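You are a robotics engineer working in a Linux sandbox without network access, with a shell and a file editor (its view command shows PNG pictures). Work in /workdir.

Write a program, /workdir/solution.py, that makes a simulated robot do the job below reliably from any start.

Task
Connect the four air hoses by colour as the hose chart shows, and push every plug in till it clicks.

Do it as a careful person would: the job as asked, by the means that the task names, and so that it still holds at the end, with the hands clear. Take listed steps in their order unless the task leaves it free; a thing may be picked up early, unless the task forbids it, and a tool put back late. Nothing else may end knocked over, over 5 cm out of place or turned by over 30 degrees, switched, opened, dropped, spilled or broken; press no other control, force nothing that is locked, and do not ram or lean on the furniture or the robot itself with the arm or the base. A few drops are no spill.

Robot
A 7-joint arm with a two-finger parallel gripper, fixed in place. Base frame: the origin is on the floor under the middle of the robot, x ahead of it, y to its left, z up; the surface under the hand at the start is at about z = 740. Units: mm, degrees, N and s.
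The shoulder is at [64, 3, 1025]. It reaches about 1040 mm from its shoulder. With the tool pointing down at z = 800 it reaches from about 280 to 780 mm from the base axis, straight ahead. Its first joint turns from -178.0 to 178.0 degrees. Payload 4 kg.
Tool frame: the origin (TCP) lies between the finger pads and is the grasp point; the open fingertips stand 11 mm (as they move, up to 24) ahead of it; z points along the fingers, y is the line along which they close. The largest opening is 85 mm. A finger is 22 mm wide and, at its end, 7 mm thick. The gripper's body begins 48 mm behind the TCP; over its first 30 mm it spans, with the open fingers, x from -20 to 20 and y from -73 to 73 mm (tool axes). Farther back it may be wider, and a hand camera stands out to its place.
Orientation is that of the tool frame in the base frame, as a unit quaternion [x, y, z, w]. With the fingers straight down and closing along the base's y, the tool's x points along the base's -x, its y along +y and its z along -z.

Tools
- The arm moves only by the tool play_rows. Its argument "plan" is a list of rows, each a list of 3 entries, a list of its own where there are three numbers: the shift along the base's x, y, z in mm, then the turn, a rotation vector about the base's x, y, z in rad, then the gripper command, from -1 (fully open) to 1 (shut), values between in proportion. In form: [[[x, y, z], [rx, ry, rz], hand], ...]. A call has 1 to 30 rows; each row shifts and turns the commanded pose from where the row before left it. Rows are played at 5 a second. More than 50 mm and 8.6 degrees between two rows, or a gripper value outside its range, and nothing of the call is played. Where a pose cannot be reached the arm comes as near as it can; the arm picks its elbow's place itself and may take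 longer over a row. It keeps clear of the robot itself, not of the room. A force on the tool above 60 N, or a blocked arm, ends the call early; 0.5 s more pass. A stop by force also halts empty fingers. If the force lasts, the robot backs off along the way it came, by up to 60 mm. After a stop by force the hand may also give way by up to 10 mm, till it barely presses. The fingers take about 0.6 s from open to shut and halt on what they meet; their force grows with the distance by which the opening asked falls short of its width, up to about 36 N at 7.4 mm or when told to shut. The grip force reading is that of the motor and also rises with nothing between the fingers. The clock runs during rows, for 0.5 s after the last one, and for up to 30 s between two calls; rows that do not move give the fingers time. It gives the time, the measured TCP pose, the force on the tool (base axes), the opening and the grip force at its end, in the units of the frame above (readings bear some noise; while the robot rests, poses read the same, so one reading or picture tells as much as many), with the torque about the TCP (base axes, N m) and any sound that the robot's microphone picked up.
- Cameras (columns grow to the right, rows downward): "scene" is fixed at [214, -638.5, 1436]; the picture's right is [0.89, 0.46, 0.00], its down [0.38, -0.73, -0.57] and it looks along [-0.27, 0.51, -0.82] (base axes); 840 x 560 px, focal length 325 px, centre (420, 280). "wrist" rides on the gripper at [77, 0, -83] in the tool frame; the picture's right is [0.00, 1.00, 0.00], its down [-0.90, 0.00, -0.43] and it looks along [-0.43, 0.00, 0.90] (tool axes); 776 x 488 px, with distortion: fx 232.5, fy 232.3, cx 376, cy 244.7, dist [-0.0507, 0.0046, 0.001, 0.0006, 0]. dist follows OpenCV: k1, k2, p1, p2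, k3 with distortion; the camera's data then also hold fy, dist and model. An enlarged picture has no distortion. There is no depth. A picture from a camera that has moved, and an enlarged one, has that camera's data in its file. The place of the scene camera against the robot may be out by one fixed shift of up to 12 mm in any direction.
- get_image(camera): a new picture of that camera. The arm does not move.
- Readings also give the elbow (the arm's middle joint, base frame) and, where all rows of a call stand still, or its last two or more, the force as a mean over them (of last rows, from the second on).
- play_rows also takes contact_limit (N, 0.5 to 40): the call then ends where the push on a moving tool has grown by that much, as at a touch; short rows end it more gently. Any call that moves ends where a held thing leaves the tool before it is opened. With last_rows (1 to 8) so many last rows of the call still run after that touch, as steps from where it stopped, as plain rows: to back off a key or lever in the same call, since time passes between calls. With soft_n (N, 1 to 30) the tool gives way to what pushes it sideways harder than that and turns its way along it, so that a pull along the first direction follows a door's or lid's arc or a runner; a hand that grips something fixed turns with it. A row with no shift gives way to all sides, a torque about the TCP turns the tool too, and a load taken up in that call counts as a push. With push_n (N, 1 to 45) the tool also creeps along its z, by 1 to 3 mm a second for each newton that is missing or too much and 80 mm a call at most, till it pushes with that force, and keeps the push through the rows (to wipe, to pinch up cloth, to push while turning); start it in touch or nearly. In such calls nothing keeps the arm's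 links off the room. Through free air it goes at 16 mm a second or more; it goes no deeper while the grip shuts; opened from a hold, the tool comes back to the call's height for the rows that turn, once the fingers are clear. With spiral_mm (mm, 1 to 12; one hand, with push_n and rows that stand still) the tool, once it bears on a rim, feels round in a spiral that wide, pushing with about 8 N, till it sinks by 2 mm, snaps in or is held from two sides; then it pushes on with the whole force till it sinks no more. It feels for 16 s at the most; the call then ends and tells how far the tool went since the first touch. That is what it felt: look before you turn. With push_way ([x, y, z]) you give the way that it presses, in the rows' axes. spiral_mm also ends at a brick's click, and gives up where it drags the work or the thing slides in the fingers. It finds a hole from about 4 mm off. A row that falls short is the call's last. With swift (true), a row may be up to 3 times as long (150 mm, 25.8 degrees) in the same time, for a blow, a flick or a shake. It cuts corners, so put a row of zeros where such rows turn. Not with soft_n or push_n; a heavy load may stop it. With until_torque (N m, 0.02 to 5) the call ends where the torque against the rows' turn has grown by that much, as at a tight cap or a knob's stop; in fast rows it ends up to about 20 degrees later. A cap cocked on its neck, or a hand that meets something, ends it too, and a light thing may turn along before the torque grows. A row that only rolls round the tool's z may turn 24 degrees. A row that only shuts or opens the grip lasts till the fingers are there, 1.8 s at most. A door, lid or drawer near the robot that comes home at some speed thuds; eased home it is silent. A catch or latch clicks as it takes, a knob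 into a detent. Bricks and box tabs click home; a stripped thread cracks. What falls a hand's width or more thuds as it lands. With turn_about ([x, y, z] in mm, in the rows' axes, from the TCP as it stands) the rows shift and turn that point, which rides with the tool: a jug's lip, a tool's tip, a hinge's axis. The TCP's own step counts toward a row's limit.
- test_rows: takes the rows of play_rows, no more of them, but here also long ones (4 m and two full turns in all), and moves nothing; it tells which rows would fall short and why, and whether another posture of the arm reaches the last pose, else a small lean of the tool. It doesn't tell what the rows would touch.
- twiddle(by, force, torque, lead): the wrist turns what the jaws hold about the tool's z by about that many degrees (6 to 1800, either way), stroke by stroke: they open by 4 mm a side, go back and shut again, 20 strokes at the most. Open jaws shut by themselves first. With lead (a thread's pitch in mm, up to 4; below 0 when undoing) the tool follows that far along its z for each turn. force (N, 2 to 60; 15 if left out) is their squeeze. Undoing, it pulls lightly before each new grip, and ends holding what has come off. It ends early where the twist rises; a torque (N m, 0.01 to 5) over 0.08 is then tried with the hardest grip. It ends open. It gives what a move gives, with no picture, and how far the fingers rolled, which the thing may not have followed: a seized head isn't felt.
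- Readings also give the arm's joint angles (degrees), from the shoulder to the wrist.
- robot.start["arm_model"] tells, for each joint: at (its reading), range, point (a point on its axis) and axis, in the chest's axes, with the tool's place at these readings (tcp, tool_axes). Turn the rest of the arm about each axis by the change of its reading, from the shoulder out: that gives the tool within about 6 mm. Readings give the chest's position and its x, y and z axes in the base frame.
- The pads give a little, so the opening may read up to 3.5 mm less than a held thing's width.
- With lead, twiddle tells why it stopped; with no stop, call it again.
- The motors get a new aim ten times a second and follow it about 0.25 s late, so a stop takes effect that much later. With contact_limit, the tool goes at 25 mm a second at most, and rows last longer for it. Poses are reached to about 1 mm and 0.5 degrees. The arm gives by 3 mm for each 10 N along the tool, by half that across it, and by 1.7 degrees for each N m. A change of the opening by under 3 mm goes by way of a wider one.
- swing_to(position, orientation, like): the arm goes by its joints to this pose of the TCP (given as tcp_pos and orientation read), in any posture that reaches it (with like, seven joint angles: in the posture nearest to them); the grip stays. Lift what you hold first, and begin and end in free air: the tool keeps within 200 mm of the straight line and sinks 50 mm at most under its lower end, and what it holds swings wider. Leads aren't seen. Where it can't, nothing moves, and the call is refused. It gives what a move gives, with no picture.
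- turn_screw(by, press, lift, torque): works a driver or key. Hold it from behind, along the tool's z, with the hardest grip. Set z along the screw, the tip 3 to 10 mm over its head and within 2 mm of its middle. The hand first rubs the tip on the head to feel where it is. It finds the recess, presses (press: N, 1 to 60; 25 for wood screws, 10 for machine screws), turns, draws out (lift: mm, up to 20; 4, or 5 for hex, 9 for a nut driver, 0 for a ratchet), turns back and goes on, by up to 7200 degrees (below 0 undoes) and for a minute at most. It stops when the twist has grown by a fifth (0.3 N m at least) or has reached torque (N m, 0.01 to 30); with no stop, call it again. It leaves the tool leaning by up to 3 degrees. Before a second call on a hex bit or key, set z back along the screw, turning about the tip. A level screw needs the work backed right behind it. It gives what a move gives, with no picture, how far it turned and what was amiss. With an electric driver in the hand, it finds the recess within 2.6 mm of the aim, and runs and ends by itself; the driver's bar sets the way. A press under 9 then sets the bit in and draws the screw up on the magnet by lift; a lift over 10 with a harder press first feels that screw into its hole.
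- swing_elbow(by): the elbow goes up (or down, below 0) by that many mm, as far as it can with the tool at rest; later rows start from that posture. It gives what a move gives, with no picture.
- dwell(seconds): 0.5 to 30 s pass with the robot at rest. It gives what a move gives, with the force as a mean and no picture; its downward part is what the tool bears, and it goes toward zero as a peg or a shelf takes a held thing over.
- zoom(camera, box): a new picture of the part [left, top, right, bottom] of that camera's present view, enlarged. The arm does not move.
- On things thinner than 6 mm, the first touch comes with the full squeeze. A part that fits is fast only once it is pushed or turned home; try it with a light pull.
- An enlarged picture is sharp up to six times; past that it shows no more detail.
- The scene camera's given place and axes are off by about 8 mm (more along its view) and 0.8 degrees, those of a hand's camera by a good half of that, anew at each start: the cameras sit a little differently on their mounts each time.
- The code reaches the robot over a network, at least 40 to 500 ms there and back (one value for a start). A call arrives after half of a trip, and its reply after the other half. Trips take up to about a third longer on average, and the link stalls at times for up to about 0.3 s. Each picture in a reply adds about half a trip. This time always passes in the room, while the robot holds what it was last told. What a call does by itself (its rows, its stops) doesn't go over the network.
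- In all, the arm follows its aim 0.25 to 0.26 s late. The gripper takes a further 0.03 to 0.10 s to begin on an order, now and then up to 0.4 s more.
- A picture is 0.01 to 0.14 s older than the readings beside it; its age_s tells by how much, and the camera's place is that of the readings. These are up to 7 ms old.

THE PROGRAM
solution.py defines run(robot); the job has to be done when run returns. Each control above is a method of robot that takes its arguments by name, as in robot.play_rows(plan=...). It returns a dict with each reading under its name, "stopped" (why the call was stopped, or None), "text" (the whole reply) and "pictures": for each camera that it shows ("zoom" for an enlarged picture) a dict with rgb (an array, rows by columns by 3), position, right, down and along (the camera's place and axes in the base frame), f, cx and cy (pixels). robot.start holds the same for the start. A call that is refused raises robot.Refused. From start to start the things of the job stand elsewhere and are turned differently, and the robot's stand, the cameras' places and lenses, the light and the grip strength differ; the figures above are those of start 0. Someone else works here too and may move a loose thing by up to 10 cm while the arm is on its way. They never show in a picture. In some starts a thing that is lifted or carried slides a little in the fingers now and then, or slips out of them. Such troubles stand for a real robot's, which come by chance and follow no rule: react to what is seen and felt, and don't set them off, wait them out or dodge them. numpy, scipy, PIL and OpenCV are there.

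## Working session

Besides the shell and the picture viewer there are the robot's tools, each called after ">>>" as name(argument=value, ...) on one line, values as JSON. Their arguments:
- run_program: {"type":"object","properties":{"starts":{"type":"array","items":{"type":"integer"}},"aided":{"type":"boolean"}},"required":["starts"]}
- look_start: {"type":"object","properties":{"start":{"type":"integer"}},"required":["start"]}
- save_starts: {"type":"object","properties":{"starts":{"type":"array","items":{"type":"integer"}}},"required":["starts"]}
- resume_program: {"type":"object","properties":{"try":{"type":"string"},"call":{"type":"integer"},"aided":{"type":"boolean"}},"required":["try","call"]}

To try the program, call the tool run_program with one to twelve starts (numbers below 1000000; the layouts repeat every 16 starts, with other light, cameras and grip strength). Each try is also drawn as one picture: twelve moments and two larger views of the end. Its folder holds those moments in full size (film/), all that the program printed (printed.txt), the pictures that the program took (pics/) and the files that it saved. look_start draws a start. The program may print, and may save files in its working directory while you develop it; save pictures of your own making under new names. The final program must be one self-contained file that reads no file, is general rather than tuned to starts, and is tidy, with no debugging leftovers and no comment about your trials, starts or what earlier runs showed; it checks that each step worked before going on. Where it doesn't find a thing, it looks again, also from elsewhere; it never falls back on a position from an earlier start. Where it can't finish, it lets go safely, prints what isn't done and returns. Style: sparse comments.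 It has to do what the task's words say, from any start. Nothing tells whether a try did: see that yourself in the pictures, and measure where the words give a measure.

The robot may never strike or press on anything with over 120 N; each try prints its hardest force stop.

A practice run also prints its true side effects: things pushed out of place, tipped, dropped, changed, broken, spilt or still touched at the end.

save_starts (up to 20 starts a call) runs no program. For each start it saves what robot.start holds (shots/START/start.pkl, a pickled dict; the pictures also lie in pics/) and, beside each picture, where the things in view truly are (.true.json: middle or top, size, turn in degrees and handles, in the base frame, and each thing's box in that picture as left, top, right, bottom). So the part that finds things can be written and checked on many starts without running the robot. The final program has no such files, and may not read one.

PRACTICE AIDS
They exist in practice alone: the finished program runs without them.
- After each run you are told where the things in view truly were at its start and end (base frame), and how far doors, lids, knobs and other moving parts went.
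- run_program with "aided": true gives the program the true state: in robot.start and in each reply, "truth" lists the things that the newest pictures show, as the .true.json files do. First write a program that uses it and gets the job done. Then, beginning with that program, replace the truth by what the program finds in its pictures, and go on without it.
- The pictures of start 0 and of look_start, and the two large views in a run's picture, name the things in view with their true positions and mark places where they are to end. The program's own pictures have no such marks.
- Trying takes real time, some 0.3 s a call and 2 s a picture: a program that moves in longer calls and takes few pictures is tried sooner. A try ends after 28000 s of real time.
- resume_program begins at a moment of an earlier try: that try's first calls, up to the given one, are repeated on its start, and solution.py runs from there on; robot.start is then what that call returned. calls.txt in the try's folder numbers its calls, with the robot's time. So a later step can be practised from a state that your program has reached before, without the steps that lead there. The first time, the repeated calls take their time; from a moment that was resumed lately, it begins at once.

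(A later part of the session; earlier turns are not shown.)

```bash
cd /workdir && python3 dev/brief.py runs/016_start0 runs/016_start2 runs/016_start5 runs/016_start10; tail -n 5 runs/016_start*/printed.txt
```

```text
== runs/016_start0
[44] PLAN blue None cost 0.6 0/1 from (-115,-99,7|24|0.75) to (359,-60,17|15) easy -9 top 30
[59] stopped LIMIT [-0.2 0.1 0.3] 14.2
[60] stopped LIMIT [ 0.6 -0.3 0.4] 14.2
[61] stopped LIMIT [0.6 0.7 0.6] 14.2
[62] stopped LIMIT [ 0.2 0.1 -0.2] 14.2
[72] TROUBLE the blue end was held up on its way
[85] PLAN blue None cost 4.53 -25/1 from (-57,-61,7|154|0.75) to (479,-220,17|165) easy 11 top 70
[112] I black (355,-53,7|-163|0.63) 
[133] I black (355,-53,7|-163|0.62) 
[146] PLAN red 2 cost 1.89 45/-1 from (-112,-184,7|-20|0.79) to (60,0,91|-55) easy -32 top 100 OK[-1 2 1]
[177] I red (-115,-178,7|-114|0.69) 
[177] direct 7.89 least 0.06 shift 0.78
[177] PLAN red None cost 0.78 0/1 from (-115,-178,7|-114|0.75) to (-181,-140,17|-135) easy -21 top 30
[192] keep failed Can't pickle <class '<run_path>.Plug'>: import of module '<run_path>' failed
[204] PLAN red A cost 1.66 55/1 from (-183,-140,7|-134|0.76) to (-35,-160,90|-135) easy 13 top 181 OK[2 2 1]
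[238] PLAN green 3 cost 3.62 35/-1 from (341,-185,7|-142|0.78) to (120,0,90|-55) easy 14 top 100 OK[-1 -0 2]
[271] I green (343,-206,7|-68|0.52) 
[271] shift 8.45 drag 1.76
[271] direct 9.52 least 0.04 shift 1.76
[271] PLAN green None cost 1.76 0/1 lead 38.0 from (329,-171,7|-68) to (333,-133,17|-15) easy 53 top 30
[279] width 2.7 [ 0.2 -0.7 0. ]
[287] keep failed Can't pickle <class '<run_path>.Plug'>: import of module '<run_path>' failed
[296] PLAN green D cost 4.09 45/1 from (362,-146,7|-46|0.72) to (210,-160,90|-45) easy -14 top 181 OK[-1 2 2]
[326] I blue (447,-223,7|147|0.63) 
[338] PLAN blue 1 cost 3.47 55/1 from (447,-224,7|148|0.71) to (0,0,91|-85) easy 92 top 100 OK[0 2 -0]
[370] I black (355,-53,7|-163|0.64) 
[391] PLAN black 4 cost 3.24 22/-1 from (355,-53,7|-163|0.71) to (180,0,90|-35) easy 155 top 100 OK[1 1 -1]
[430] PLAN blue C cost 4.96 35/-1 from (282,-183,12|-14,-14|0.74) to (150,-160,91|-165) easy -32 top 168
[438] TROUBLE the blue plug is no longer where it was
[452] PLAN blue C cost 7.96 35/-1 from (282,-183,12|-14,-14|0.74) to (150,-160,91|-165) easy -32 top 168
[460] TROUBLE the blue plug is no longer where it was
[474] I blue (282,-183,11|-14,-14|0.69) 
[474] direct 10.96 least 2.18 shift 4.35
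[474] PLAN blue None cost 4.35 0/-1 from (282,-183,11|-14,-14|0.75) to (-181,-180,17|-135) easy -121 top 120
[494] keep failed Can't pickle <class '<run_path>.Plug'>: import of module '<run_path>' failed
[506] PLAN blue C cost 5.53 35/-1 from (-168,-167,7|-136|0.73) to (150,-160,91|-165) easy 89 top 225
[517] stopped the held thing left the tool [-0.2 0.4 -0.8] 0.0
[521] TROUBLE the blue end slipped in the fingers
[521] keep failed Can't pickle <class '<run_path>.Plug'>: import of module '<run_path>' failed
[533] PLAN blue C cost 4.38 45/-1 from (-126,-126,7|-105|0.74) to (150,-160,91|-165) easy 59 top 244 OK[2 1 2]
[563] PLAN black B cost 4.18 45/1 from (361,-87,7|-52|0.71) to (25,-160,91|-25) easy -82 top 252 OK[0 0 2]
[594] CHECK {'2': 1.17, 'A': 0.42, '3': 1.1, 'D': 1.06, '1': 1.03, '4': 0.63, 'C': 0.96, 'B': 0.53}
== runs/016_start2
[47] I blue (-146,-58,7|-31|0.67) (-123,-19,7|-31|0.71) 
[59] I black 
[68] I black (262,1,7|-170|0.57) 
[89] PLAN black None cost 1.18 0/1 from (262,1,7|-170|0.57) to (360,-19,17|135) easy -55 top 30
[99] TROUBLE the black plug is no longer where it was
[108] I black (271,-43,7|-170|0.61) 
[129] PLAN black None cost 1.01 0/1 from (271,-43,7|-170|0.67) to (360,-19,17|135) easy -55 top 30
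[146] keep failed Can't pickle <class '<run_path>.Plug'>: import of module '<run_path>' failed
[155] I black (263,1,7|-175|0.57) 
[176] PLAN black None cost 0.5 0/1 from (302,-40,7|-179|0.70) to (360,-219,17|165) easy -16 top 30
[193] keep failed Can't pickle <class '<run_path>.Plug'>: import of module '<run_path>' failed
[209] PLAN black None cost 2.37 30/1 from (263,2,7|156|0.69) to (360,61,17|105) easy -51 top 30
[239] PLAN red None cost 0.57 0/1 from (-98,-132,7|-4|0.75) to (-220,-99,17|15) easy 19 top 30
[256] keep failed Can't pickle <class '<run_path>.Plug'>: import of module '<run_path>' failed
[268] PLAN red 2 cost 2.17 55/1 from (-103,-174,7|14|0.74) to (60,1,91|165) easy 114 top 100 OK[0 1 -0]
[301] I red (-144,-79,7|177|0.61) 
[301] direct 8.94 least 0.1 shift 7.72
[301] PLAN red A cost 8.94 55/1 from (-144,-79,7|177|0.67) to (-32,-160,90|-145) easy 64 top 191
[309] down [-0.4 0.45 12.58] LIMIT
[313] TROUBLE the fingers met something beside the plug
[325] I red (-144,-79,7|177|0.65) 
[325] shift 8.43 drag 1.06
[325] direct 9.84 least 0.1 shift 1.06
[325] PLAN red None cost 1.06 0/1 lead 38.0 from (-106,-81,7|177) to (-154,-132,17|-165) easy 18 top 30
[332] width 2.6 [-0.2 0.1 0.2]
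[339] keep failed Can't pickle <class '<run_path>.Plug'>: import of module '<run_path>' failed
[348] PLAN red A cost 1.51 55/1 from (-189,-143,7|-165|0.73) to (-32,-160,90|-145) easy 45 top 183 OK[2 2 3]
[380] I green (246,-205,7|-158|0.70) (258,-248,7|-162|0.70) 
[380] shift None drag 1.44
[380] PLAN green None cost 1.44 0/1 lead 47.0 from (286,-188,7|-161) to (392,-147,17|165) easy -34 top 30
[387] width 2.4 [0.1 0.6 0.8]
[395] keep failed Can't pickle <class '<run_path>.Plug'>: import of module '<run_path>' failed
[410] PLAN green 3 cost 2.97 45/1 from (262,-246,7|-174|0.75) to (120,2,90|-15) easy -134 top 100 OK[2 -0 3]
[441] I green (339,-126,9|35,-2|0.66) 
[441] shift 8.78 drag 3.75
[441] direct 9.18 least 0.0 shift 3.75
[441] PLAN green None cost 3.75 25/1 lead 77.0 from (279,-163,11|25,-25) to (308,-45,17|-15) easy -39 top 30
[447] down [ 0.07 -1.01 5.1 ] LIMIT
[451] TROUBLE the fingers met something beside the plug
[463] I green (338,-122,7|36|0.64) 
[463] shift 8.37 drag 4.68
[463] direct 9.28 least 0.0 shift 4.68
[463] PLAN green None cost 4.68 -25/1 lead 62.0 from (290,-155,7|30) to (318,-47,17|-15) easy -45 top 30
[470] down [0.1 0.23 3.16] LIMIT
[474] TROUBLE the fingers met something beside the plug
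[486] PLAN green D cost 2.65 35/1 from (335,-119,7|35|0.71) to (212,-157,91|-55) easy -95 top 180
[506] pushed 14 [-0.93 1.69 1.76] [-0.1 -0.5 0.6] [None] SANK 2.1
[520] TROUBLE the green plug did not click into port D
[532] PLAN green D cost 1.51 55/-1 from (283,-100,15|24,-28|0.74) to (212,-157,91|-55) easy -84 top 198 OK[3 1 1]
[565] PLAN blue 1 cost 4.53 22/-1 from (-146,-58,7|-31|0.76) to (0,0,91|-175) easy -141 top 100 OK[-2 1 1]
[605] PLAN black 4 cost 2.74 45/1 from (268,-24,7|100|0.63) to (180,3,91|-25) easy -106 top 100 OK[2 0 1]
[642] PLAN blue C cost 6.12 10/-1 from (-98,-19,7|-130|0.75) to (152,-158,91|-75) easy 84 top 276 OK[3 1 3]
[676] PLAN black B cost 4.1 35/1 from (311,-57,7|29|0.65) to (28,-159,91|-35) easy -162 top 260 OK[0 0 -0]
[712] CHECK {'2': 0.78, 'A': 1.05, '3': 0.67, 'D': 1.09, '1': 1.04, '4': 0.76, 'C': 0.98, 'B': 0.45}
== runs/016_start5
[48] I blue (-175,0,7|14|0.72) (-187,44,7|16|0.70) 
[64] I black (339,-101,7|-171|0.64) (331,-43,7|-173|0.64) 
[76] PLAN red None cost 0.61 0/1 from (-121,-111,7|-22|0.75) to (-180,-59,17|0) easy 22 top 30
[90] keep failed Can't pickle <class '<run_path>.Plug'>: import of module '<run_path>' failed
[103] PLAN red 2 cost 1.72 55/1 from (-139,-151,7|-14|0.76) to (60,1,90|130) easy 143 top 100 OK[1 1 2]
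[139] PLAN red A cost 2.64 45/-1 from (-143,-40,7|165|0.74) to (-33,-160,91|-180) easy 75 top 205 OK[2 0 2]
[174] PLAN green None cost 1.1 0/-1 from (232,-89,7|-143|0.76) to (-180,-99,17|-150) easy -7 top 120
[187] stopped LIMIT [-1. -0.5 1.8] 15.7
[188] stopped LIMIT [-0.3 -0.5 2. ] 15.7
[189] stopped LIMIT [-0.6 0.6 1.3] 15.7
[196] keep failed Can't pickle <class '<run_path>.Plug'>: import of module '<run_path>' failed
[206] I green (-227,-124,7|-170|0.68) 
[218] PLAN green 3 cost 2.14 45/-1 from (-227,-123,7|-171|0.76) to (120,1,91|-10) easy 164 top 100 OK[1 -1 2]
[255] I green (169,-110,7|-1|0.57) 
[255] shift None drag 4.65
[255] direct None least 0.0 shift 4.65
[255] PLAN green None cost 4.65 0/1 lead 62.0 from (110,-106,7|-10) to (362,-37,17|-30) easy -20 top 30
[264] width 2.2 [-0.5 -0.3 -0.1]
[272] keep failed Can't pickle <class '<run_path>.Plug'>: import of module '<run_path>' failed
[281] PLAN green D cost 1.17 55/1 from (382,-76,7|-41|0.69) to (211,-157,90|-60) easy -19 top 184 OK[3 1 2]
[316] PLAN blue 1 cost 1.44 55/1 from (-175,1,7|14|0.76) to (0,0,91|-170) easy 173 top 100 OK[-2 -0 1]
[354] I black (328,-150,7|-86|0.62) (282,-139,7|-93|0.65) (178,-256,118|82,62|0.41) 
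[362] shift 9.5 drag 2.17
[362] PLAN black None cost 2.17 0/-1 lead 38.0 from (284,-101,7|-93) to (-180,-112,17|-90) easy 3 top 70
[372] width 2.5 [-0.4 0.2 0.1]
[384] keep failed Can't pickle <class '<run_path>.Plug'>: import of module '<run_path>' failed
[398] I black (-172,-152,7|-65|0.59) (146,-109,7|-7|0.47) 
[398] shift None drag 11.26
[398] direct 17.61 least 3.0 shift 11.26
[398] PLAN black None cost 11.26 0/1 lead 38.0 from (108,-105,7|-7) to (333,-59,17|0) easy 7 top 30
[405] width 3.7 [ 0.8 0.8 -1. ]
[407] stopped LIMIT [-1. 2.4 0. ] 4.5
[409] stopped LIMIT [-0.2 1.8 0.5] 3.4
[410] stopped LIMIT [-1.4 3.4 1.3] 3.4
[417] TROUBLE the black end was held up on its way
[417] keep failed Can't pickle <class '<run_path>.Plug'>: import of module '<run_path>' failed
[430] I black (-40,-96,7|146|0.61) 
[451] PLAN black None cost 1.74 -25/1 from (-40,-97,7|146|0.67) to (-220,21,17|150) easy 4 top 30
[468] keep failed Can't pickle <class '<run_path>.Plug'>: import of module '<run_path>' failed
[483] I black (-216,17,11|137,15|0.67) 
[504] PLAN black 4 cost 3.64 22/-1 from (-216,17,10|138,12|0.74) to (180,2,90|-40) easy 162 top 100
[513] stopped the held thing left the tool [0.2 0.2 0. ] 0.1
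[517] TROUBLE the black end slipped in the fingers
[517] keep failed Can't pickle <class '<run_path>.Plug'>: import of module '<run_path>' failed
[530] I black (-232,-2,7|-168|0.63) 
[553] PLAN black 4 cost 3.91 55/1 from (-232,-1,7|-168|0.73) to (180,2,90|10) easy -72 top 135 OK[3 1 1]
[589] PLAN blue C cost 6.18 35/1 from (-119,30,7|143|0.79) to (151,-158,91|160) easy 171 top 280 OK[2 -1 1]
[612] travel: swing_to was refused: it found no way there; nothing moved
[622] PLAN black B cost 8.48 55/1 from (140,-100,10|-0,-11|0.68) to (27,-159,90|-20) easy -133 top 257
[640] pushed 14 [-1.96 0.05 -4.64] [-0.6 -0.1 0.4] [None] SANK 14.0
[642] pushed 20 [-1.33 0.03 -0.44] [-2.4 -1.5 20. ] ['snap'] None 14.0
[655] CHECK {'2': 0.71, 'A': 0.51, '3': 0.91, 'D': 1.0, '1': 1.13, '4': 0.83, 'C': 0.72, 'B': 0.45}
== runs/016_start10
[49] PLAN blue None cost 1.76 -25/-1 from (-124,13,7|-19|0.83) to (399,-140,17|-15) easy 4 top 70
[62] stopped LIMIT [ 2.5 0.5 -1.3] 16.1
[79] I black (279,-14,7|-166|0.63) 
[100] I black (279,-14,7|-166|0.61) (60,-172,7|-93|0.44) 
[100] shift 9.29 drag 1.92
[100] PLAN black None cost 1.92 -25/1 lead 38.0 from (316,-5,7|-166) to (385,-213,17|-165) easy 1 top 30
[112] width 2.5 [-0.4 0.1 0. ]
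[120] keep failed Can't pickle <class '<run_path>.Plug'>: import of module '<run_path>' failed
[136] I black (352,-228,12|-148|0.63) (291,-70,7|154|0.54) 
[148] PLAN red 2 cost 3.14 45/1 from (-156,-183,7|9|0.80) to (60,0,91|-165) easy 119 top 100 OK[1 1 2]
[181] PLAN red A cost 1.72 45/1 from (-105,-195,12|172,-17|0.73) to (-34,-160,90|-125) easy 67 top 178 OK[4 0 0]
[214] PLAN green None cost 6.55 30/1 from (232,-215,7|176|0.75) to (479,-220,17|165) easy -11 top 30
[232] keep failed Can't pickle <class '<run_path>.Plug'>: import of module '<run_path>' failed
[247] PLAN green 3 cost 5.18 45/1 from (228,-260,7|166|0.56) to (120,0,91|-15) easy -114 top 100 OK[-0 -3 -1]
[283] I green (314,-224,9|-5,-9|0.70) 
[283] shift 9.44 drag 2.68
[283] direct 8.87 least 0.0 shift 2.68
[283] PLAN green None cost 2.68 25/1 lead 38.0 from (276,-221,7|-5) to (373,-27,17|15) easy 20 top 30
[290] width 2.9 [ 0.6 0.8 -0.2]
[298] keep failed Can't pickle <class '<run_path>.Plug'>: import of module '<run_path>' failed
[307] PLAN green D cost 8.65 55/1 from (400,-15,7|30|0.73) to (210,-159,90|-65) easy -90 top 190 OK[2 -1 2]
[340] I blue (399,-141,7|-20|0.67) 
[352] I blue (400,-140,7|-20|0.64) 
[352] shift 9.16 drag 1.23
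[352] direct 10.54 least 0.0 shift 1.23
[352] PLAN blue None cost 1.23 0/1 lead 38.0 from (364,-127,7|-20) to (453,-213,17|-15) easy 5 top 30
[362] width 2.3 [ 0.1 -0.1 1. ]
[363] stopped LIMIT [-0.4 -0.7 -0.2] 2.3
[371] keep failed Can't pickle <class '<run_path>.Plug'>: import of module '<run_path>' failed
[380] I blue (481,-247,7|-43|0.69) 
[389] PLAN blue 1 cost 2.16 55/1 from (481,-247,7|-42|0.77) to (0,0,90|-125) easy -77 top 135 OK[1 1 2]
[432] PLAN black None cost 0.52 0/1 from (282,-203,12|-44,-22|0.77) to (359,-220,17|-45) easy -1 top 30
[448] keep failed Can't pickle <class '<run_path>.Plug'>: import of module '<run_path>' failed
[463] PLAN black 4 cost 2.49 45/1 from (337,-66,7|46|0.72) to (180,1,90|-25) easy -54 top 100 OK[1 -2 1]
[493] I blue (288,-6,7|35|0.71) 
[493] direct 11.22 least 0.8 shift 4.54
[493] PLAN blue None cost 4.54 30/-1 from (288,-6,7|35|0.77) to (-181,-220,17|-135) easy -170 top 120
[513] keep failed Can't pickle <class '<run_path>.Plug'>: import of module '<run_path>' failed
[522] PLAN blue C cost 9.43 45/1 from (-169,-231,7|-173|0.72) to (150,-160,91|-135) easy 127 top 189 OK[-1 -1 1]
[555] PLAN black B cost 3.59 45/1 from (327,-166,7|-44|0.73) to (26,-160,90|-55) easy -90 top 221 OK[0 -1 0]
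[588] CHECK {'2': 1.08, 'A': 0.77, '3': 0.94, 'D': 0.96, '1': 1.01, '4': 0.66, 'C': 0.75, 'B': 0.7}
==> runs/016_start0/printed.txt <==

==> runs/016_start10/printed.txt <==

==> runs/016_start2/printed.txt <==

==> runs/016_start3/printed.txt <==

==> runs/016_start5/printed.txt <==

==> runs/016_start8/printed.txt <==
```

```bash
cd /workdir && python3 dev/brief.py runs/016_start3 runs/016_start8
```

```text
== runs/016_start3
[47] PLAN blue None cost 6.75 -25/-1 from (-137,20,7|-18|0.77) to (360,-139,17|-14) easy 4 top 70
[78] PLAN black None cost 0.9 0/1 from (277,-167,7|147|0.61) to (360,-219,17|136) easy -12 top 30
[94] keep failed Can't pickle <class '<run_path>.Plug'>: import of module '<run_path>' failed
[109] PLAN black None cost 0.35 0/1 from (253,-207,7|135|0.73) to (320,-219,17|136) easy 0 top 30
[135] PLAN red None cost 0.5 0/1 from (-128,-145,7|-2|0.77) to (-180,-179,17|16) easy 18 top 30
[151] keep failed Can't pickle <class '<run_path>.Plug'>: import of module '<run_path>' failed
[163] PLAN red 2 cost 3.82 45/1 from (-127,-99,7|0|0.78) to (60,1,90|-54) easy -52 top 100 OK[1 -0 2]
[191] PLAN red A cost 3.17 22/1 from (-121,-149,7|-118|0.80) to (-33,-160,90|-134) easy -2 top 176 OK[2 2 0]
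[225] PLAN green 3 cost 4.08 22/1 from (387,-145,7|154|0.76) to (120,2,91|-24) easy -102 top 100 OK[1 -0 -1]
[260] I green (340,-107,10|33,-8|0.70) 
[260] direct 9.19 least 0.0 shift 1.86
[260] PLAN green None cost 1.86 30/1 from (340,-107,10|33,-8|0.76) to (360,-19,17|16) easy -18 top 30
[276] keep failed Can't pickle <class '<run_path>.Plug'>: import of module '<run_path>' failed
[288] PLAN green D cost 2.78 55/1 from (363,-23,7|16|0.72) to (212,-157,90|-64) easy -76 top 196 OK[1 0 2]
[326] I blue (341,-141,7|-42|0.71) 
[347] PLAN blue None cost 0.69 0/1 from (341,-141,7|-42|0.73) to (400,-99,17|-14) easy 28 top 30
[362] keep failed Can't pickle <class '<run_path>.Plug'>: import of module '<run_path>' failed
[372] I blue (388,-94,7|-34|0.66) 
[390] I blue (388,-94,7|-35|0.66) 
[390] direct 11.18 least 3.0 shift 2.75
[390] PLAN blue None cost 2.75 30/1 from (388,-94,7|-35|0.72) to (480,-179,17|-14) easy 21 top 30
[407] keep failed Can't pickle <class '<run_path>.Plug'>: import of module '<run_path>' failed
[416] I blue (478,-185,7|-34|0.66) 
[428] PLAN blue 1 cost 5.74 45/-1 from (477,-184,9|-34,-1|0.74) to (0,0,90|-144) easy -86 top 100
[447] pushed 14 [ 0.82 0.98 -2.28] [1.2 0.2 0.5] [None] SANK 15.9
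[449] pushed 20 [1.15 1.12 1.82] [-4.5 8. 20.6] ['snap'] None 15.9
[464] PLAN black 4 cost 1.99 55/1 from (320,-218,7|123|0.72) to (180,3,90|-24) easy -130 top 100 OK[1 -0 1]
[497] I blue (137,49,42|152,-2|0.69) 
[497] shift None drag 9.38
[497] direct None least 0.94 shift 9.38
[497] PLAN blue None cost 9.38 0/-1 lead 212.0 from (140,-100,56|-3,-22) to (-117,-59,17|-164) easy -161 top 120
[507] width 2.0 [0.9 0.3 0.8]
[518] stopped LIMIT [-3.1 -2.2 -2.4] 47.6
[518] UNHOOK [-3.1 -2.2 -2.4] [-0.08, -0.02, 0.08] LIMIT [ 547.6 -353.8 1001.5]
[523] keep failed Can't pickle <class '<run_path>.Plug'>: import of module '<run_path>' failed
[535] I blue (82,-89,13|30,-19|0.70) 
[543] shift 12.74 drag 6.41
[543] direct 12.62 least 3.94 shift 6.41
[543] PLAN blue None cost 6.41 0/1 lead 132.0 from (-5,-147,67|32,-44) to (-131,-74,17|-164) easy 164 top 120
[552] width 2.4 [ 0.2 -0.6 0.5]
[564] keep failed Can't pickle <class '<run_path>.Plug'>: import of module '<run_path>' failed
[576] I blue (-33,-93,9|-37,-6|0.63) 
[576] direct 14.52 least 6.94 shift 6.73
[576] PLAN blue C cost 14.52 10/-1 from (-33,-93,9|-37,-6|0.69) to (152,-158,91|-74) easy -9 top 264
[588] stopped LIMIT [ 0.1 0. -0.9] 15.9
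[589] stopped LIMIT [ 0. 0.1 -1.5] 15.9
[590] stopped LIMIT [-1.4 0.6 -2.3] 15.9
[591] stopped LIMIT [-1.2 0.3 -1.2] 15.9
[599] TROUBLE the blue end was held up on its way
[599] keep failed Can't pickle <class '<run_path>.Plug'>: import of module '<run_path>' failed
[608] I blue (-33,-93,10|-36,-8|0.69) 
[608] direct 15.33 least 7.39 shift 7.37
[608] PLAN blue C cost 15.33 22/1 from (-33,-93,10|-36,-8|0.75) to (152,-158,91|-74) easy -10 top 264
[619] stopped LIMIT [ 0.3 0.3 -1.4] 15.9
[620] stopped LIMIT [-1. -0.1 -4.9] 15.9
[626] TROUBLE the blue end was held up on its way
[626] keep failed Can't pickle <class '<run_path>.Plug'>: import of module '<run_path>' failed
[639] PLAN blue C cost 9.07 22/-1 from (-87,-80,9|-85,-6|0.68) to (152,-158,91|-154) easy 39 top 262 OK[2 1 2]
[669] I black 
[683] I black (80,-140,7|-53|0.46) 
[691] I black 
[746] I black (80,-140,7|-54|0.55) (-40,-218,19|85,9|0.44) 
[754] shift None drag 9.15
[754] direct None least 1.27 shift 9.15
[754] PLAN black None cost 9.15 0/1 lead 62.0 from (46,-90,7|-56) to (358,-88,17|-14) easy 42 top 120
[761] width 2.1 [-0.5 -0.2 0.6]
[763] stopped LIMIT [-2. -3. -1.5] 2.1
[770] TROUBLE the black end was held up on its way
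[782] I black (84,-138,7|-49|0.52) 
[790] shift None drag 9.42
[790] direct None least 3.16 shift 9.42
[790] PLAN black None cost 9.42 0/-1 lead 212.0 from (128,-49,55|-149,-28) to (256,-62,17|-14) easy 134 top 120
[799] width 0.0 [ 0. 0. -0.4]
[802] TROUBLE the fingers did not close on the black end alone
[811] I black (84,-138,7|-50|0.51) 
[819] shift None drag 6.91
[819] direct None least 3.09 shift 6.91
[819] PLAN black None cost 6.91 25/1 lead 92.0 from (32,-71,13|-53,-31) to (338,-83,17|-14) easy 39 top 120
[828] width 2.7 [ 0. -0.5 0.3]
[830] stopped LIMIT [ 0.4 -0.8 -1.7] 2.7
[831] stopped LIMIT [-0.4 -0.4 -3.3] 2.7
[838] TROUBLE the black end was held up on its way
[847] I black (92,-129,7|-37|0.54) 
[855] shift 12.31 drag 6.92
[855] direct None least 3.03 shift 6.92
[855] PLAN black None cost 6.92 0/-1 lead 112.0 from (19,-58,21|-56,-34) to (324,-79,17|-14) easy 41 top 70
[864] width 1.8 [-0.7 0.1 -0.2]
[873] keep failed Can't pickle <class '<run_path>.Plug'>: import of module '<run_path>' failed
[882] I black (219,-64,7|-112|0.47) 
[900] I black (35,-215,21|93,-4|0.41) 
[908] shift None drag 3.48
[908] direct None least inf shift 3.48
[908] PLAN black None cost 3.48 25/1 lead 132.0 from (136,-80,68|-17,-37) to (310,-76,17|-14) easy 3 top 86
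[918] width 2.8 [ 1.1 -0.2 0.2]
[926] keep failed Can't pickle <class '<run_path>.Plug'>: import of module '<run_path>' failed
[935] I black (273,-35,7|-64|0.44) 
[935] shift 9.19 drag 3.9
[935] direct None least 6.97 shift 3.9
[935] PLAN black None cost 3.9 0/1 lead 92.0 from (285,-73,7|75) to (314,-174,17|-44) easy -119 top 30
[943] width 3.5 [-1.2 0.1 2.6]
[944] stopped LIMIT [3.9 0.7 1.5] 3.5
[950] TROUBLE the black end was held up on its way
[950] keep failed Can't pickle <class '<run_path>.Plug'>: import of module '<run_path>' failed
[959] I black (274,-28,7|-73|0.54) 
[959] direct None least 6.97 shift 2.3
[959] PLAN black None cost 2.3 0/1 from (274,-28,7|-73|0.60) to (360,-219,17|-44) easy 29 top 30
[970] stopped LIMIT [ 2.8 -0.2 0.6] 16.0
[971] stopped LIMIT [ 3.9 1.6 -0.2] 16.0
[978] TROUBLE the black end was held up on its way
[978] keep failed Can't pickle <class '<run_path>.Plug'>: import of module '<run_path>' failed
[987] I black (280,-34,7|-30|0.48) 
[987] shift 9.12 drag 4.48
[987] direct None least 6.97 shift 4.48
[987] PLAN black None cost 4.48 0/-1 lead 62.0 from (287,-50,7|112) to (329,-188,17|-44) easy 203 top 30
[994] down [-0.42 0.63 2.29] LIMIT
[998] TROUBLE the fingers met something beside the plug
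[998] keep failed Can't pickle <class '<run_path>.Plug'>: import of module '<run_path>' failed
[1010] I black (278,-36,7|-29|0.49) 
[1010] shift 9.11 drag 3.71
[1010] direct None least 6.97 shift 3.71
[1010] PLAN black None cost 3.71 25/1 lead 92.0 from (281,-72,8|40,-28) to (338,4,17|16) easy -24 top 30
[1017] width 2.8 [ 0.9 -0.2 0.8]
[1025] keep failed Can't pickle <class '<run_path>.Plug'>: import of module '<run_path>' failed
[1034] PLAN black B cost 11.52 10/-1 from (305,-32,7|-30|0.61) to (27,-159,91|-54) easy -103 top 256
[1054] pushed 14 [3.98 0.26 0.86] [-0.4 -0.2 -0.6] [None] SANK 13.6
[1056] pushed 20 [4.19 0.32 4.66] [-3.7 2.5 20.2] ['snap'] None 13.6
[1079] CHECK {'2': 1.06, 'A': 0.76, '3': 0.8, 'D': 0.94, '1': 0.87, '4': 0.53, 'C': 0.53, 'B': 0.46}
== runs/016_start8
[76] PLAN blue None cost 0.51 0/1 from (-85,-53,7|29|0.69) to (-182,-60,17|45) easy 16 top 30
[92] keep failed Can't pickle <class '<run_path>.Plug'>: import of module '<run_path>' failed
[104] PLAN blue None cost 0.96 -25/1 from (-63,-92,7|30|0.75) to (-222,-140,17|45) easy 15 top 30
[133] I black (361,-42,7|158|0.62) (344,-83,7|158|0.64) 
[145] I red (-182,-213,7|-12|0.63) (-186,-230,7|-12|0.59) 
[145] direct 9.23 least 0.0 shift 5.79
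[145] PLAN red None cost 5.79 -25/1 from (-182,-213,7|-12|0.69) to (-302,-140,17|45) easy 57 top 30
[152] down [ 0.85 -0.96 12.55] LIMIT
[155] TROUBLE the fingers met something beside the plug
[167] I red (-186,-231,7|-12|0.64) (-182,-213,7|-13|0.63) 
[167] direct 10.25 least 0.0 shift 5.38
[167] PLAN red None cost 5.38 -25/-1 from (-182,-213,7|-13|0.69) to (-262,-100,17|45) easy 58 top 30
[175] down [ 1.43 0.04 12.25] LIMIT
[178] TROUBLE the fingers met something beside the plug
[190] I red (-182,-213,7|-13|0.63) (-187,-232,7|-12|0.67) 
[190] shift 9.08 drag 4.04
[190] direct 10.1 least 0.0 shift 4.04
[190] PLAN red None cost 4.04 25/-1 lead 62.0 from (-239,-199,7|-14) to (-292,-131,17|45) easy 59 top 30
[198] width 2.9 [ 0.3 -0.2 0.6]
[206] keep failed Can't pickle <class '<run_path>.Plug'>: import of module '<run_path>' failed
[218] PLAN red 2 cost 1.23 55/1 from (-255,-86,7|41|0.75) to (60,91|-55) easy -94 top 100 OK[2 -1 1]
[248] PLAN red A cost 2.4 35/-1 from (-149,-149,7|-126|0.75) to (-36,-160,91|-125) easy 5 top 176 OK[1 1 2]
[279] PLAN green 3 cost 2.05 55/1 from (343,-179,7|163|0.74) to (120,-1,91|-85) easy 68 top 100 OK[1 -1 2]
[315] I green (279,-156,7|-67|0.66) 
[315] shift None drag 2.14
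[315] direct None least 0.0 shift 2.14
[315] PLAN green None cost 2.14 25/1 lead 38.0 from (265,-121,7|-67) to (333,-133,17|-15) easy 52 top 30
[323] width 3.1 [ 0. -0.1 0.1]
[332] keep failed Can't pickle <class '<run_path>.Plug'>: import of module '<run_path>' failed
[345] PLAN green D cost 2.19 45/1 from (356,-144,7|-50|0.70) to (209,-161,90|-55) easy -11 top 182
[355] HEARD thud
[355] stopped the held thing left the tool [ 0.3 -0.1 -0.4] 0.1
[359] TROUBLE the green end slipped in the fingers
[359] keep failed Can't pickle <class '<run_path>.Plug'>: import of module '<run_path>' failed
[372] PLAN green D cost 9.45 35/1 from (390,-68,7|-28|0.69) to (209,-161,90|-55) easy -33 top 182
[380] stopped LIMIT [ 1.5 -0.8 -0.7] 15.9
[382] HEARD thud, thud
[382] stopped the held thing left the tool [1.2 0.6 0.3] 0.0
[385] TROUBLE the green end slipped in the fingers
[385] keep failed Can't pickle <class '<run_path>.Plug'>: import of module '<run_path>' failed
[395] PLAN green D cost 2.84 22/1 from (349,-126,7|-51|0.71) to (209,-161,90|-55) easy -10 top 179 OK[2 -2 2]
[432] PLAN blue 1 cost 2.52 45/1 from (-212,-119,7|37|0.54) to (-0,90|-135) easy 149 top 100
[449] stopped LIMIT [ 0.5 -0.5 1.7] 15.2
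[454] pushed 14 [ 4.14 1.61 -1.22] [-0.2 0.6 1.2] [None] SANK 14.2
[456] pushed 20 [ 4.04 2.21 -0.52] [-3.9 6.2 18.4] [None] None 14.2
[463] pushed 14 [ 4.34 0.31 -1.12] [0.4 0.9 0.4] [None] SANK 14.2
[465] pushed 20 [ 4.44 0.81 -0.72] [-4.6 6.2 18.2] [None] None 14.2
[480] TROUBLE the blue plug did not click into port 1
[492] I blue (-217,-118,7|112|0.66) (21,-53,7|27|0.68) 
[492] shift None drag 4.34
[492] direct 10.65 least 0.65 shift 4.34
[492] PLAN blue None cost 4.34 0/1 lead 47.0 from (-15,-76,7|68) to (-205,-84,17|45) easy -23 top 30
[499] width 2.4 [ 0.6 -0.5 -0.8]
[501] stopped LIMIT [-2.6 -1.7 -0.6] 2.4
[508] TROUBLE the blue end was held up on its way
[525] I blue (-200,-168,7|-148|0.66) (-39,-27,10|99,-14|0.47) 
[540] PLAN blue 1 cost 3.36 45/1 from (-200,-168,7|-148|0.75) to (0,0,90|-165) easy -25 top 100 OK[-0 1 1]
[568] I black (336,-80,20|171,1|0.60) 
[589] PLAN black 4 cost 4.95 35/-1 from (336,-80,22|171,2|0.64) to (180,-1,90|-95) easy 1 top 100 OK[-0 1 2]
[625] I blue (-46,-29,13|147,1|0.66) 
[625] shift None drag 4.75
[625] direct None least 1.26 shift 4.75
[625] PLAN blue None cost 4.75 0/1 lead 112.0 from (18,-79,49|171,-53) to (-186,-80,17|-165) easy 24 top 70
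[633] width 0.0 [-0.3 -0.5 0.9]
[637] TROUBLE the fingers did not close on the blue end alone
[650] I blue (-0,-47,7|-164|0.55) 
[650] shift None drag 4.97
[650] direct None least 1.26 shift 4.97
[650] PLAN blue None cost 4.97 0/1 lead 157.0 from (41,-55,80|-45,-21) to (-155,-72,17|-165) easy -121 top 95
[661] width 1.9 [ 0. -0.6 0.4]
[662] stopped LIMIT [-0.4 -2. -0.8] 1.9
[663] stopped LIMIT [ 0. -3.6 -1. ] 1.9
[669] TROUBLE the blue end was held up on its way
[682] I blue (-2,-47,10|-161,-8|0.56) (-2,-47,10|-161,-8|0.56) 
[682] shift None drag 4.95
[682] direct None least 1.26 shift 4.95
[682] PLAN blue None cost 4.95 0/1 lead 157.0 from (14,-62,88|-50,-19) to (-155,-72,17|-165) easy -115 top 102
[693] width 2.1 [0.9 0.4 0.6]
[694] stopped LIMIT [ 2.5 -1.9 -3.2] 2.1
[700] TROUBLE the blue end was held up on its way
[714] I blue (0,-51,7|-174|0.64) 
[714] shift None drag 5.43
[714] direct None least 1.26 shift 5.43
[714] PLAN blue None cost 5.43 0/-1 lead 212.0 from (7,-44,102|-72,-11) to (-118,-62,17|-165) easy -93 top 120
[721] width 1.7 [ 0.1 0. -0.1]
[722] stopped LIMIT [-0.4 -2.2 -2.1] 1.7
[728] TROUBLE the blue end was held up on its way
[741] I blue (0,-50,7|-173|0.66) 
[741] shift None drag 5.31
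[741] direct None least 1.26 shift 5.31
[741] PLAN blue None cost 5.31 25/1 lead 157.0 from (31,-73,87|-40,-33) to (-155,-72,17|-165) easy -125 top 105
[752] width 3.2 [-0.2 1.3 0.2]
[755] stopped LIMIT [ 0. -2.1 -0.8] 3.2
[756] stopped LIMIT [ 0.8 -3.9 -1.2] 3.2
[757] stopped LIMIT [-0.9 -2. -0.9] 3.2
[764] UNHOOK [ 3.1 -2.2 -3.3] [-0.1, -0.04, -0.03] LIMIT [ 497.3 -377. 910.3]
[770] UNHOOK [ 2.2 0.2 -2.6] [-0.06, -0.01, 0.01] LIMIT [ 531.6 -446.1 945.3]
[775] stopped None [-0.2 0.3 -1.1] 48.0
[776] stopped None [-0.7 0.3 -0.1] 48.0
[787] TROUBLE the blue end was held up on its way
[799] I blue (12,-52,12|13,-18|0.71) 
[807] shift None drag 8.34
[807] direct None least 1.26 shift 8.34
[807] PLAN blue None cost 8.34 -25/1 lead 62.0 from (-31,-45,50|-73) to (-151,-150,17|-135) easy -62 top 68
[818] width 2.8 [-0.4 0.3 1.4]
[819] stopped LIMIT [-0.6 -2.1 -1. ] 2.8
[820] stopped LIMIT [-1.1 -3.1 0.2] 2.8
[826] TROUBLE the blue end was held up on its way
[841] I blue (108,-45,7|15|0.57) 
[841] shift None drag 5.37
[841] direct None least 1.26 shift 5.37
[841] PLAN blue None cost 5.37 0/1 lead 157.0 from (-7,-79,62|20,-29) to (-144,-103,17|-135) easy -156 top 76
[851] width 2.4 [ 0. -0.8 -0.4]
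[862] keep failed Can't pickle <class '<run_path>.Plug'>: import of module '<run_path>' failed
[875] I blue (-69,-101,7|-168|0.53) 
[875] direct None least 4.26 shift 5.52
[875] PLAN blue None cost 5.52 -45/1 from (-69,-101,7|-168|0.59) to (-222,-140,17|-165) easy 3 top 70
[894] keep failed Can't pickle <class '<run_path>.Plug'>: import of module '<run_path>' failed
[908] PLAN blue C cost 7.9 10/-1 from (-118,-85,7|173|0.72) to (149,-161,91|-125) easy 140 top 257
[928] pushed 14 [-0.87 0.18 4.43] [0.1 0.3 0. ] [None] SANK 16.1
[930] pushed 20 [-0.57 0.23 4.93] [-3.5 5. 19.7] [None] None 16.1
[937] pushed 14 [-0.72 0.51 4.33] [ 0. -0.4 0.1] [None] SANK 16.1
[939] pushed 20 [-0.43 0.56 4.83] [-2.8 5.9 20.2] [None] None 16.1
[952] TROUBLE the blue plug did not click into port C
[952] keep failed Can't pickle <class '<run_path>.Plug'>: import of module '<run_path>' failed
[964] I blue (-120,-95,7|148|0.72) 
[964] direct None least 8.41 shift 5.78
[964] PLAN blue None cost 5.78 0/1 from (-120,-95,7|148|0.78) to (-262,-60,17|135) easy -13 top 120
[982] keep failed Can't pickle <class '<run_path>.Plug'>: import of module '<run_path>' failed
[996] PLAN blue C cost 12.08 35/1 from (-109,-42,7|124|0.69) to (149,-161,91|-145) easy 189 top 266
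[1003] down [-0.27 0.43 4.08] LIMIT
[1007] TROUBLE the fingers met something beside the plug
[1007] keep failed Can't pickle <class '<run_path>.Plug'>: import of module '<run_path>' failed
[1019] I blue (-109,-42,7|124|0.57) 
[1019] shift 10.76 drag 4.04
[1019] direct 18.67 least 11.24 shift 4.04
[1019] PLAN blue None cost 4.04 -25/1 lead 92.0 from (-45,-44,22|-150,-4) to (-136,-175,17|-135) easy 15 top 70
[1027] width 2.0 [-0.6 0.5 0.3]
[1044] I black (315,-77,7|-62|0.66) 
[1044] direct 13.1 least 1.26 shift 7.59
[1044] PLAN black None cost 7.59 0/1 from (315,-77,7|-62|0.72) to (358,-180,17|-45) easy 17 top 30
[1060] keep failed Can't pickle <class '<run_path>.Plug'>: import of module '<run_path>' failed
[1073] PLAN black B cost 10.82 35/1 from (355,-177,7|-66|0.64) to (24,-160,90|-35) easy -69 top 219 OK[0 -1 3]
[1104] CHECK {'2': 0.82, 'A': 0.62, '3': 1.07, 'D': 1.03, '1': 1.0, '4': 0.66, 'B': 0.59}
[1120] PLAN blue C cost 8.68 35/-1 from (-136,-196,7|-82|0.71) to (149,-161,91|-155) easy 35 top 211 OK[-1 1 2]
[1149] CHECK {'2': 0.85, 'A': 0.62, '3': 0.99, 'D': 0.99, '1': 1.03, '4': 0.65, 'B': 0.53, 'C': 0.94}
```

```bash
cd /workdir && cat > dev/zt.py <<'EOF'
import sys,glob,pickle
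# zt.py dir : heights of seated plugs over time
d=sys.argv[1];hist={}
for f in sorted(glob.glob(d+'/truth*.pkl'),key=lambda f:int(f.split('truth')[-1][:-4])):
    n=int(f.split('truth')[-1][:-4]);t=pickle.load(open(f,'rb'))
    for o in t:
        if 'plug' in o.get('name',o.get('what','')):
            m=o['middle']
            if 803<m[2]<820:
                hist.setdefault((o.get('name',o.get('what')),round(m[0]/12),round(m[1]/12)),[]).append((n,m[2]))
for k,v in hist.items():
    out=[];last=None
    for n,z in v:
        if last is None or abs(z-last)>0.6: out.append('%d:%.1f'%(n,z));last=z
    print(k,' '.join(out[:30]))
EOF
python3 -c "
import pickle,glob
t=pickle.load(open(sorted(glob.glob('runs/016_start8/truth*.pkl'))[-1],'rb'));print(t[:3])"; python3 dev/zt.py runs/016_start8; echo; python3 dev/zt.py runs/016_start3; ls runs/016_start8/film
```

```text
[{'name': 'blue air hose', 'centre': [549.0, -349.0, 808.0], 'corners': [[515.0, -318.0, 818.0], [519.0, -369.0, 836.0], [576.0, -406.0, 836.0], [604.0, -295.0, 747.0]], 'top_z': 865.0}, {'name': 'blue hose plug', 'centre': [575.0, -406.0, 810.0], 'size': [14.0, 16.0, 46.0], 'yaw': -59.0, 'tilt': 1, 'foot_top_z': [787.0, 834.0]}, {'name': 'blue hose plug', 'centre': [624.0, -299.0, 747.0], 'size': [14.0, 16.0, 46.0], 'yaw': -146.0, 'tilt': 90, 'foot_top_z': [740.0, 754.0]}]

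00_0s.png
01_48s.png
02_127s.png
03_219s.png
04_497s.png
05_768s.png
06_1068s.png
07_1329s.png
08_1831s.png
09_2060s.png
10_2681s.png
11_2877s.pngTraceback (most recent call last):
  File "/workdir/dev/zt.py", line 8, in <module>
    m=o['middle']
      ~^^^^^^^^^^
KeyError: 'middle'
Traceback (most recent call last):
  File "/workdir/dev/zt.py", line 8, in <module>
    m=o['middle']
      ~^^^^^^^^^^
KeyError: 'middle'
```

View /workdir/runs/016_start8/film.png

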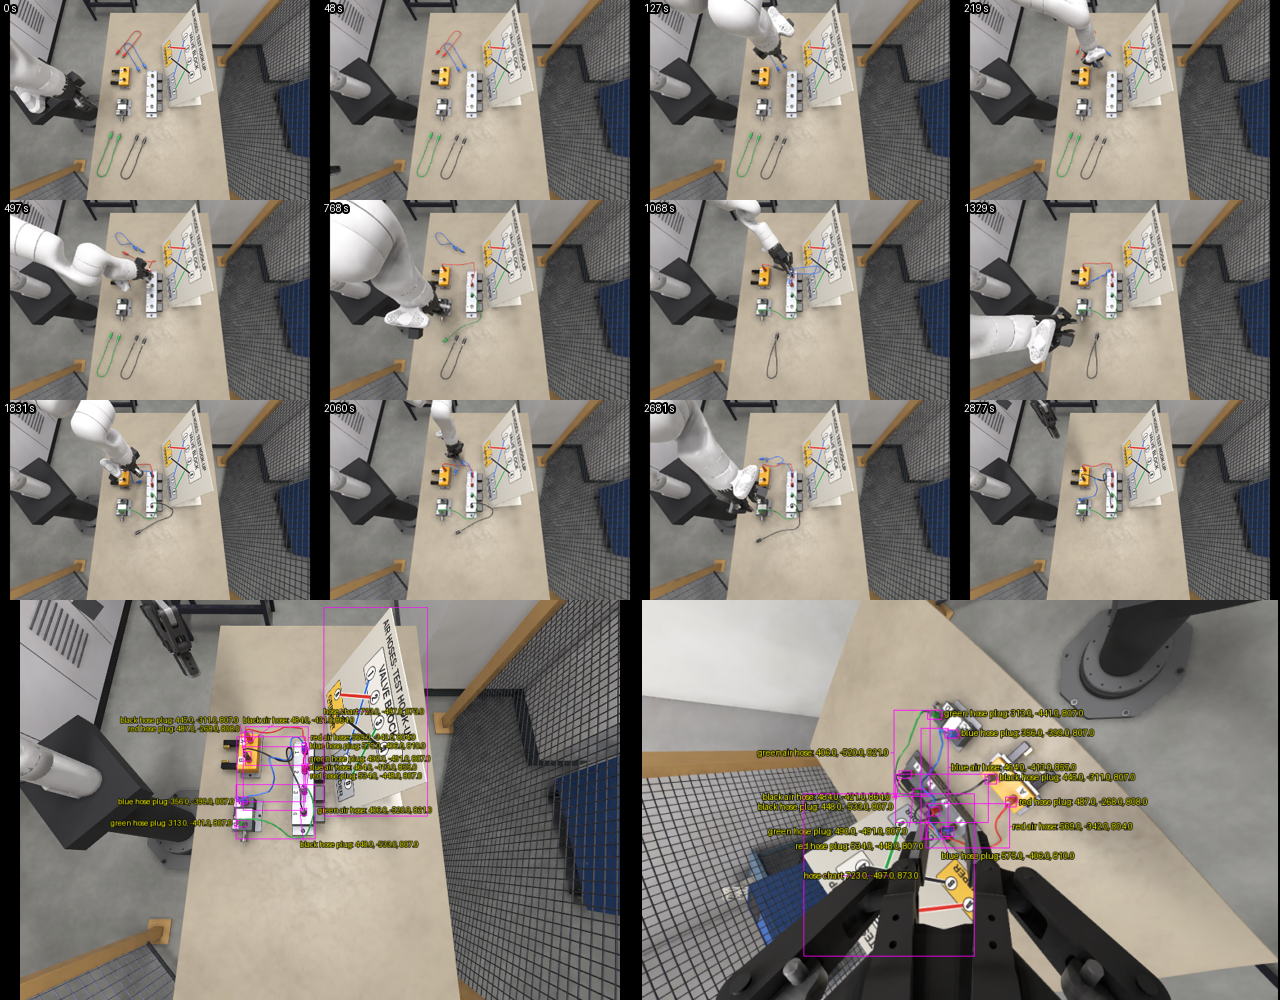

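```bash
cd /workdir && sed -i "s/m=o\['middle'\]/m=o['centre']/" dev/zt.py && for s in 8 3 0 2 5 10; do python3 dev/zt.py runs/016_start$s; echo; done; grep -n -A3 -B8 "SEATED 1" runs/016_start8/log.txt | cut -c1-250; grep -c . runs/016_start8/trace.txt; grep heard runs/016_start8/trace.txt | cut -c1-60,180-400
```

```text
('red hose plug', 44, -37) 241:807.0
('red hose plug', 41, -22) 269:807.0 510:808.0
('green hose plug', 41, -41) 308:807.0
('green hose plug', 26, -37) 417:807.0
('blue hose plug', 48, -33) 455:808.0 466:807.0
('blue hose plug', 48, -34) 561:807.0 672:808.0 730:809.0 771:810.0
('black hose plug', 37, -44) 613:807.0
('blue hose plug', 30, -33) 929:811.0 1142:807.0
('black hose plug', 37, -26) 1098:807.0

('red hose plug', 38, -43) 184:807.0
('red hose plug', 35, -28) 215:807.0 601:808.0 840:809.0
('green hose plug', 35, -47) 249:807.0
('green hose plug', 20, -43) 313:807.0
('blue hose plug', 42, -40) 448:811.0 454:807.0
('black hose plug', 32, -50) 490:807.0 519:808.0
('red hose plug', 39, -43) 628:807.0
('blue hose plug', 24, -39) 664:807.0
('black hose plug', 31, -50) 928:808.0
('black hose plug', 31, -32) 1055:811.0 1061:808.0

('red hose plug', 38, -31) 169:808.0
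('red hose plug', 35, -16) 226:807.0
('green hose plug', 35, -35) 263:807.0
('green hose plug', 20, -31) 317:808.0
('blue hose plug', 42, -28) 363:808.0
('black hose plug', 31, -38) 416:808.0
('blue hose plug', 24, -27) 554:807.0
('black hose plug', 31, -20) 587:807.0

('red hose plug', 36, -40) 294:807.0
('red hose plug', 32, -25) 369:807.0
('green hose plug', 32, -44) 434:807.0
('green hose plug', 17, -40) 554:807.0
('blue hose plug', 39, -37) 590:807.0
('black hose plug', 28, -47) 632:807.0
('blue hose plug', 21, -36) 669:807.0
('black hose plug', 28, -29) 703:808.0

('red hose plug', 45, -7) 127:807.0
('red hose plug', 45, -8) 157:807.0
('red hose plug', 32, 0) 164:807.0 419:808.0
('green hose plug', 45, -12) 243:807.0
('green hose plug', 32, -20) 304:807.0 419:808.0
('blue hose plug', 45, -3) 341:808.0
('blue hose plug', 45, -2) 572:808.0
('black hose plug', 45, -18) 579:807.0
('blue hose plug', 32, -15) 614:807.0
('black hose plug', 32, -4) 641:811.0 648:807.0

('red hose plug', 47, -40) 174:807.0
('red hose plug', 44, -25) 204:808.0
('green hose plug', 44, -44) 273:808.0
('green hose plug', 29, -40) 333:807.0
('blue hose plug', 51, -37) 417:807.0
('black hose plug', 40, -47) 486:807.0
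('blue hose plug', 33, -36) 545:807.0
('black hose plug', 40, -29) 579:807.0

125-[540] inspect blue (-200,-168,7|-148,0|0.69) (-45,-224,22|-9,4|0.28) (-39,-24,10|-67,-27|0.39) {'red': (532, 848), 'green': (510, 850), 'blue': (367, 788), 'black': (106, 748)}
126-[540] PLAN blue 1 cost 3.36 lean 45 flip 1 lead 0.0 from (-200,-168,7|-148,0|0.75) to (0,0,90|-165,-0|0.00) easy -25 top 100
127-[545] near [-0.   -0.42  0.06] 0.25 0.78
128-[547] down [ 0.89 -0.85  0.2 ] None
129-[548] width 16.1 [0.6 0.2 0.9]
130-[554] hover [ 0.33 -0.12 -0.08]
131-[555] touch [-1.42  0.39 -7.52] [ 1.1 -2.   1.2]
132-[556] pushed 14 [-0.19  0.72  0.88] [ 1.3 -0.5  1. ] ['snap'] stopped in row 8: it sank and bears again, or is held from two sides; the commanded pose is now the measured one 16.1
133:[556] SEATED 1
134-[568] inspect black (336,-80,20|171,1|0.60) {'red': (380, 844), 'green': (332, 852), 'blue': (303, 860), 'black': (898, 764)}
135-[589] inspect black (179,2,48|120,-71|0.41) (336,-80,22|171,2|0.58) (190,54,7|-1,0|0.28) (217,-23,41|-104,-51|0.25) (217,2,42|98,-25|0.25) {'red': (349, 846), 'green': (327, 856), 'blue': (331, 860), 'black': (878, 764)}
136-[589] PLAN black 4 cost 4.95 lean 35 flip -1 lead 0.0 from (336,-80,22|171,2|0.64) to (180,-1,90|-95,-0|0.00) easy 1 top 100
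1149
236 606 play_rows {'plan': 8, 'push_n': 14, 'push_way': [0, : '[-2.26, 0.5, 7.51]', 'the tool went since ': '[-1.2, 0.1, -6.7]', 'heard': 'snap', 'stopped in row 8': 'it sank and bears again, or is held from two sides; the commanded pose'}
264 680 play_rows {'plan': 8, 'push_n': 14, 'push_way': [0, force': '[-0.85, 1.1, 7.94]', 'the tool went since ': '[0.0, 1.6, -7.0]', 'heard': 'snap', 'stopped in row 8': 'it sank and bears again, or is held from two sides; the commanded pose'}
302 780 play_rows {'plan': 8, 'push_n': 14, 'push_way': [0, : '[-1.46, 1.14, 7.01]', 'the tool went since ': '[-1.4, 0.6, -7.2]', 'heard': 'snap', 'stopped in row 8': 'it sank and bears again, or is held from two sides; the commanded pose'}
355 908 play_rows {'plan': 8, 'contact_limit': 4} 816.0 [234e held thing left the tool; the commanded pose is now the measured o'}
382 986 play_rows {'plan': 8, 'contact_limit': 4} 883.8 [274eld thing left the tool; the commanded pose is now the measured o'}
411 1058 play_rows {'plan': 8, 'push_n': 14, 'push_way': [0,': '[-1.18, -0.7, 7.72]', 'the tool went since ': '[-1.5, 0.0, -7.0]', 'heard': 'snap', 'stopped in row 8': 'it sank and bears again, or is held from two sides; the commanded pose'}
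556 1497 play_rows {'plan': 8, 'push_n': 14, 'push_way': [0,12, -0.47, 7.66]', 'the tool went since ': '[0.6, 0.8, -6.1]', 'heard': 'snap', 'stopped in row 8': 'it sank and bears again, or is held from two sides; the commanded pose'}
607 1679 play_rows {'plan': 8, 'push_n': 14, 'push_way': [0,an force': '[-0.51, 0.47, 7.44]', 'the tool went since ': '[-0.1, 0.9, -6.8]', 'heard': 'snap', 'stopped in row 8': 'it sank and bears again, or is held from two sides; the commanded pose'}
1091 2969 play_rows {'plan': 8, 'push_n': 14, 'push_way': [0e': '[0.73, -0.39, 7.25]', 'the tool went since ': '[-1.8, -0.3, -7.1]', 'heard': 'snap', 'stopped in row 8': 'it sank and bears again, or is held from two sides; the commanded pose'}
1137 3070 play_rows {'plan': 8, 'push_n': 14, 'push_way': [0ean force': '[-0.39, 1.02, 7.85]', 'the tool went since ': '[-0.3, -0.6, -12.8]', 'heard': 'snap', 'stopped in row 8': 'it sank and bears again, or is held from two sides; the commanded pose'}
```

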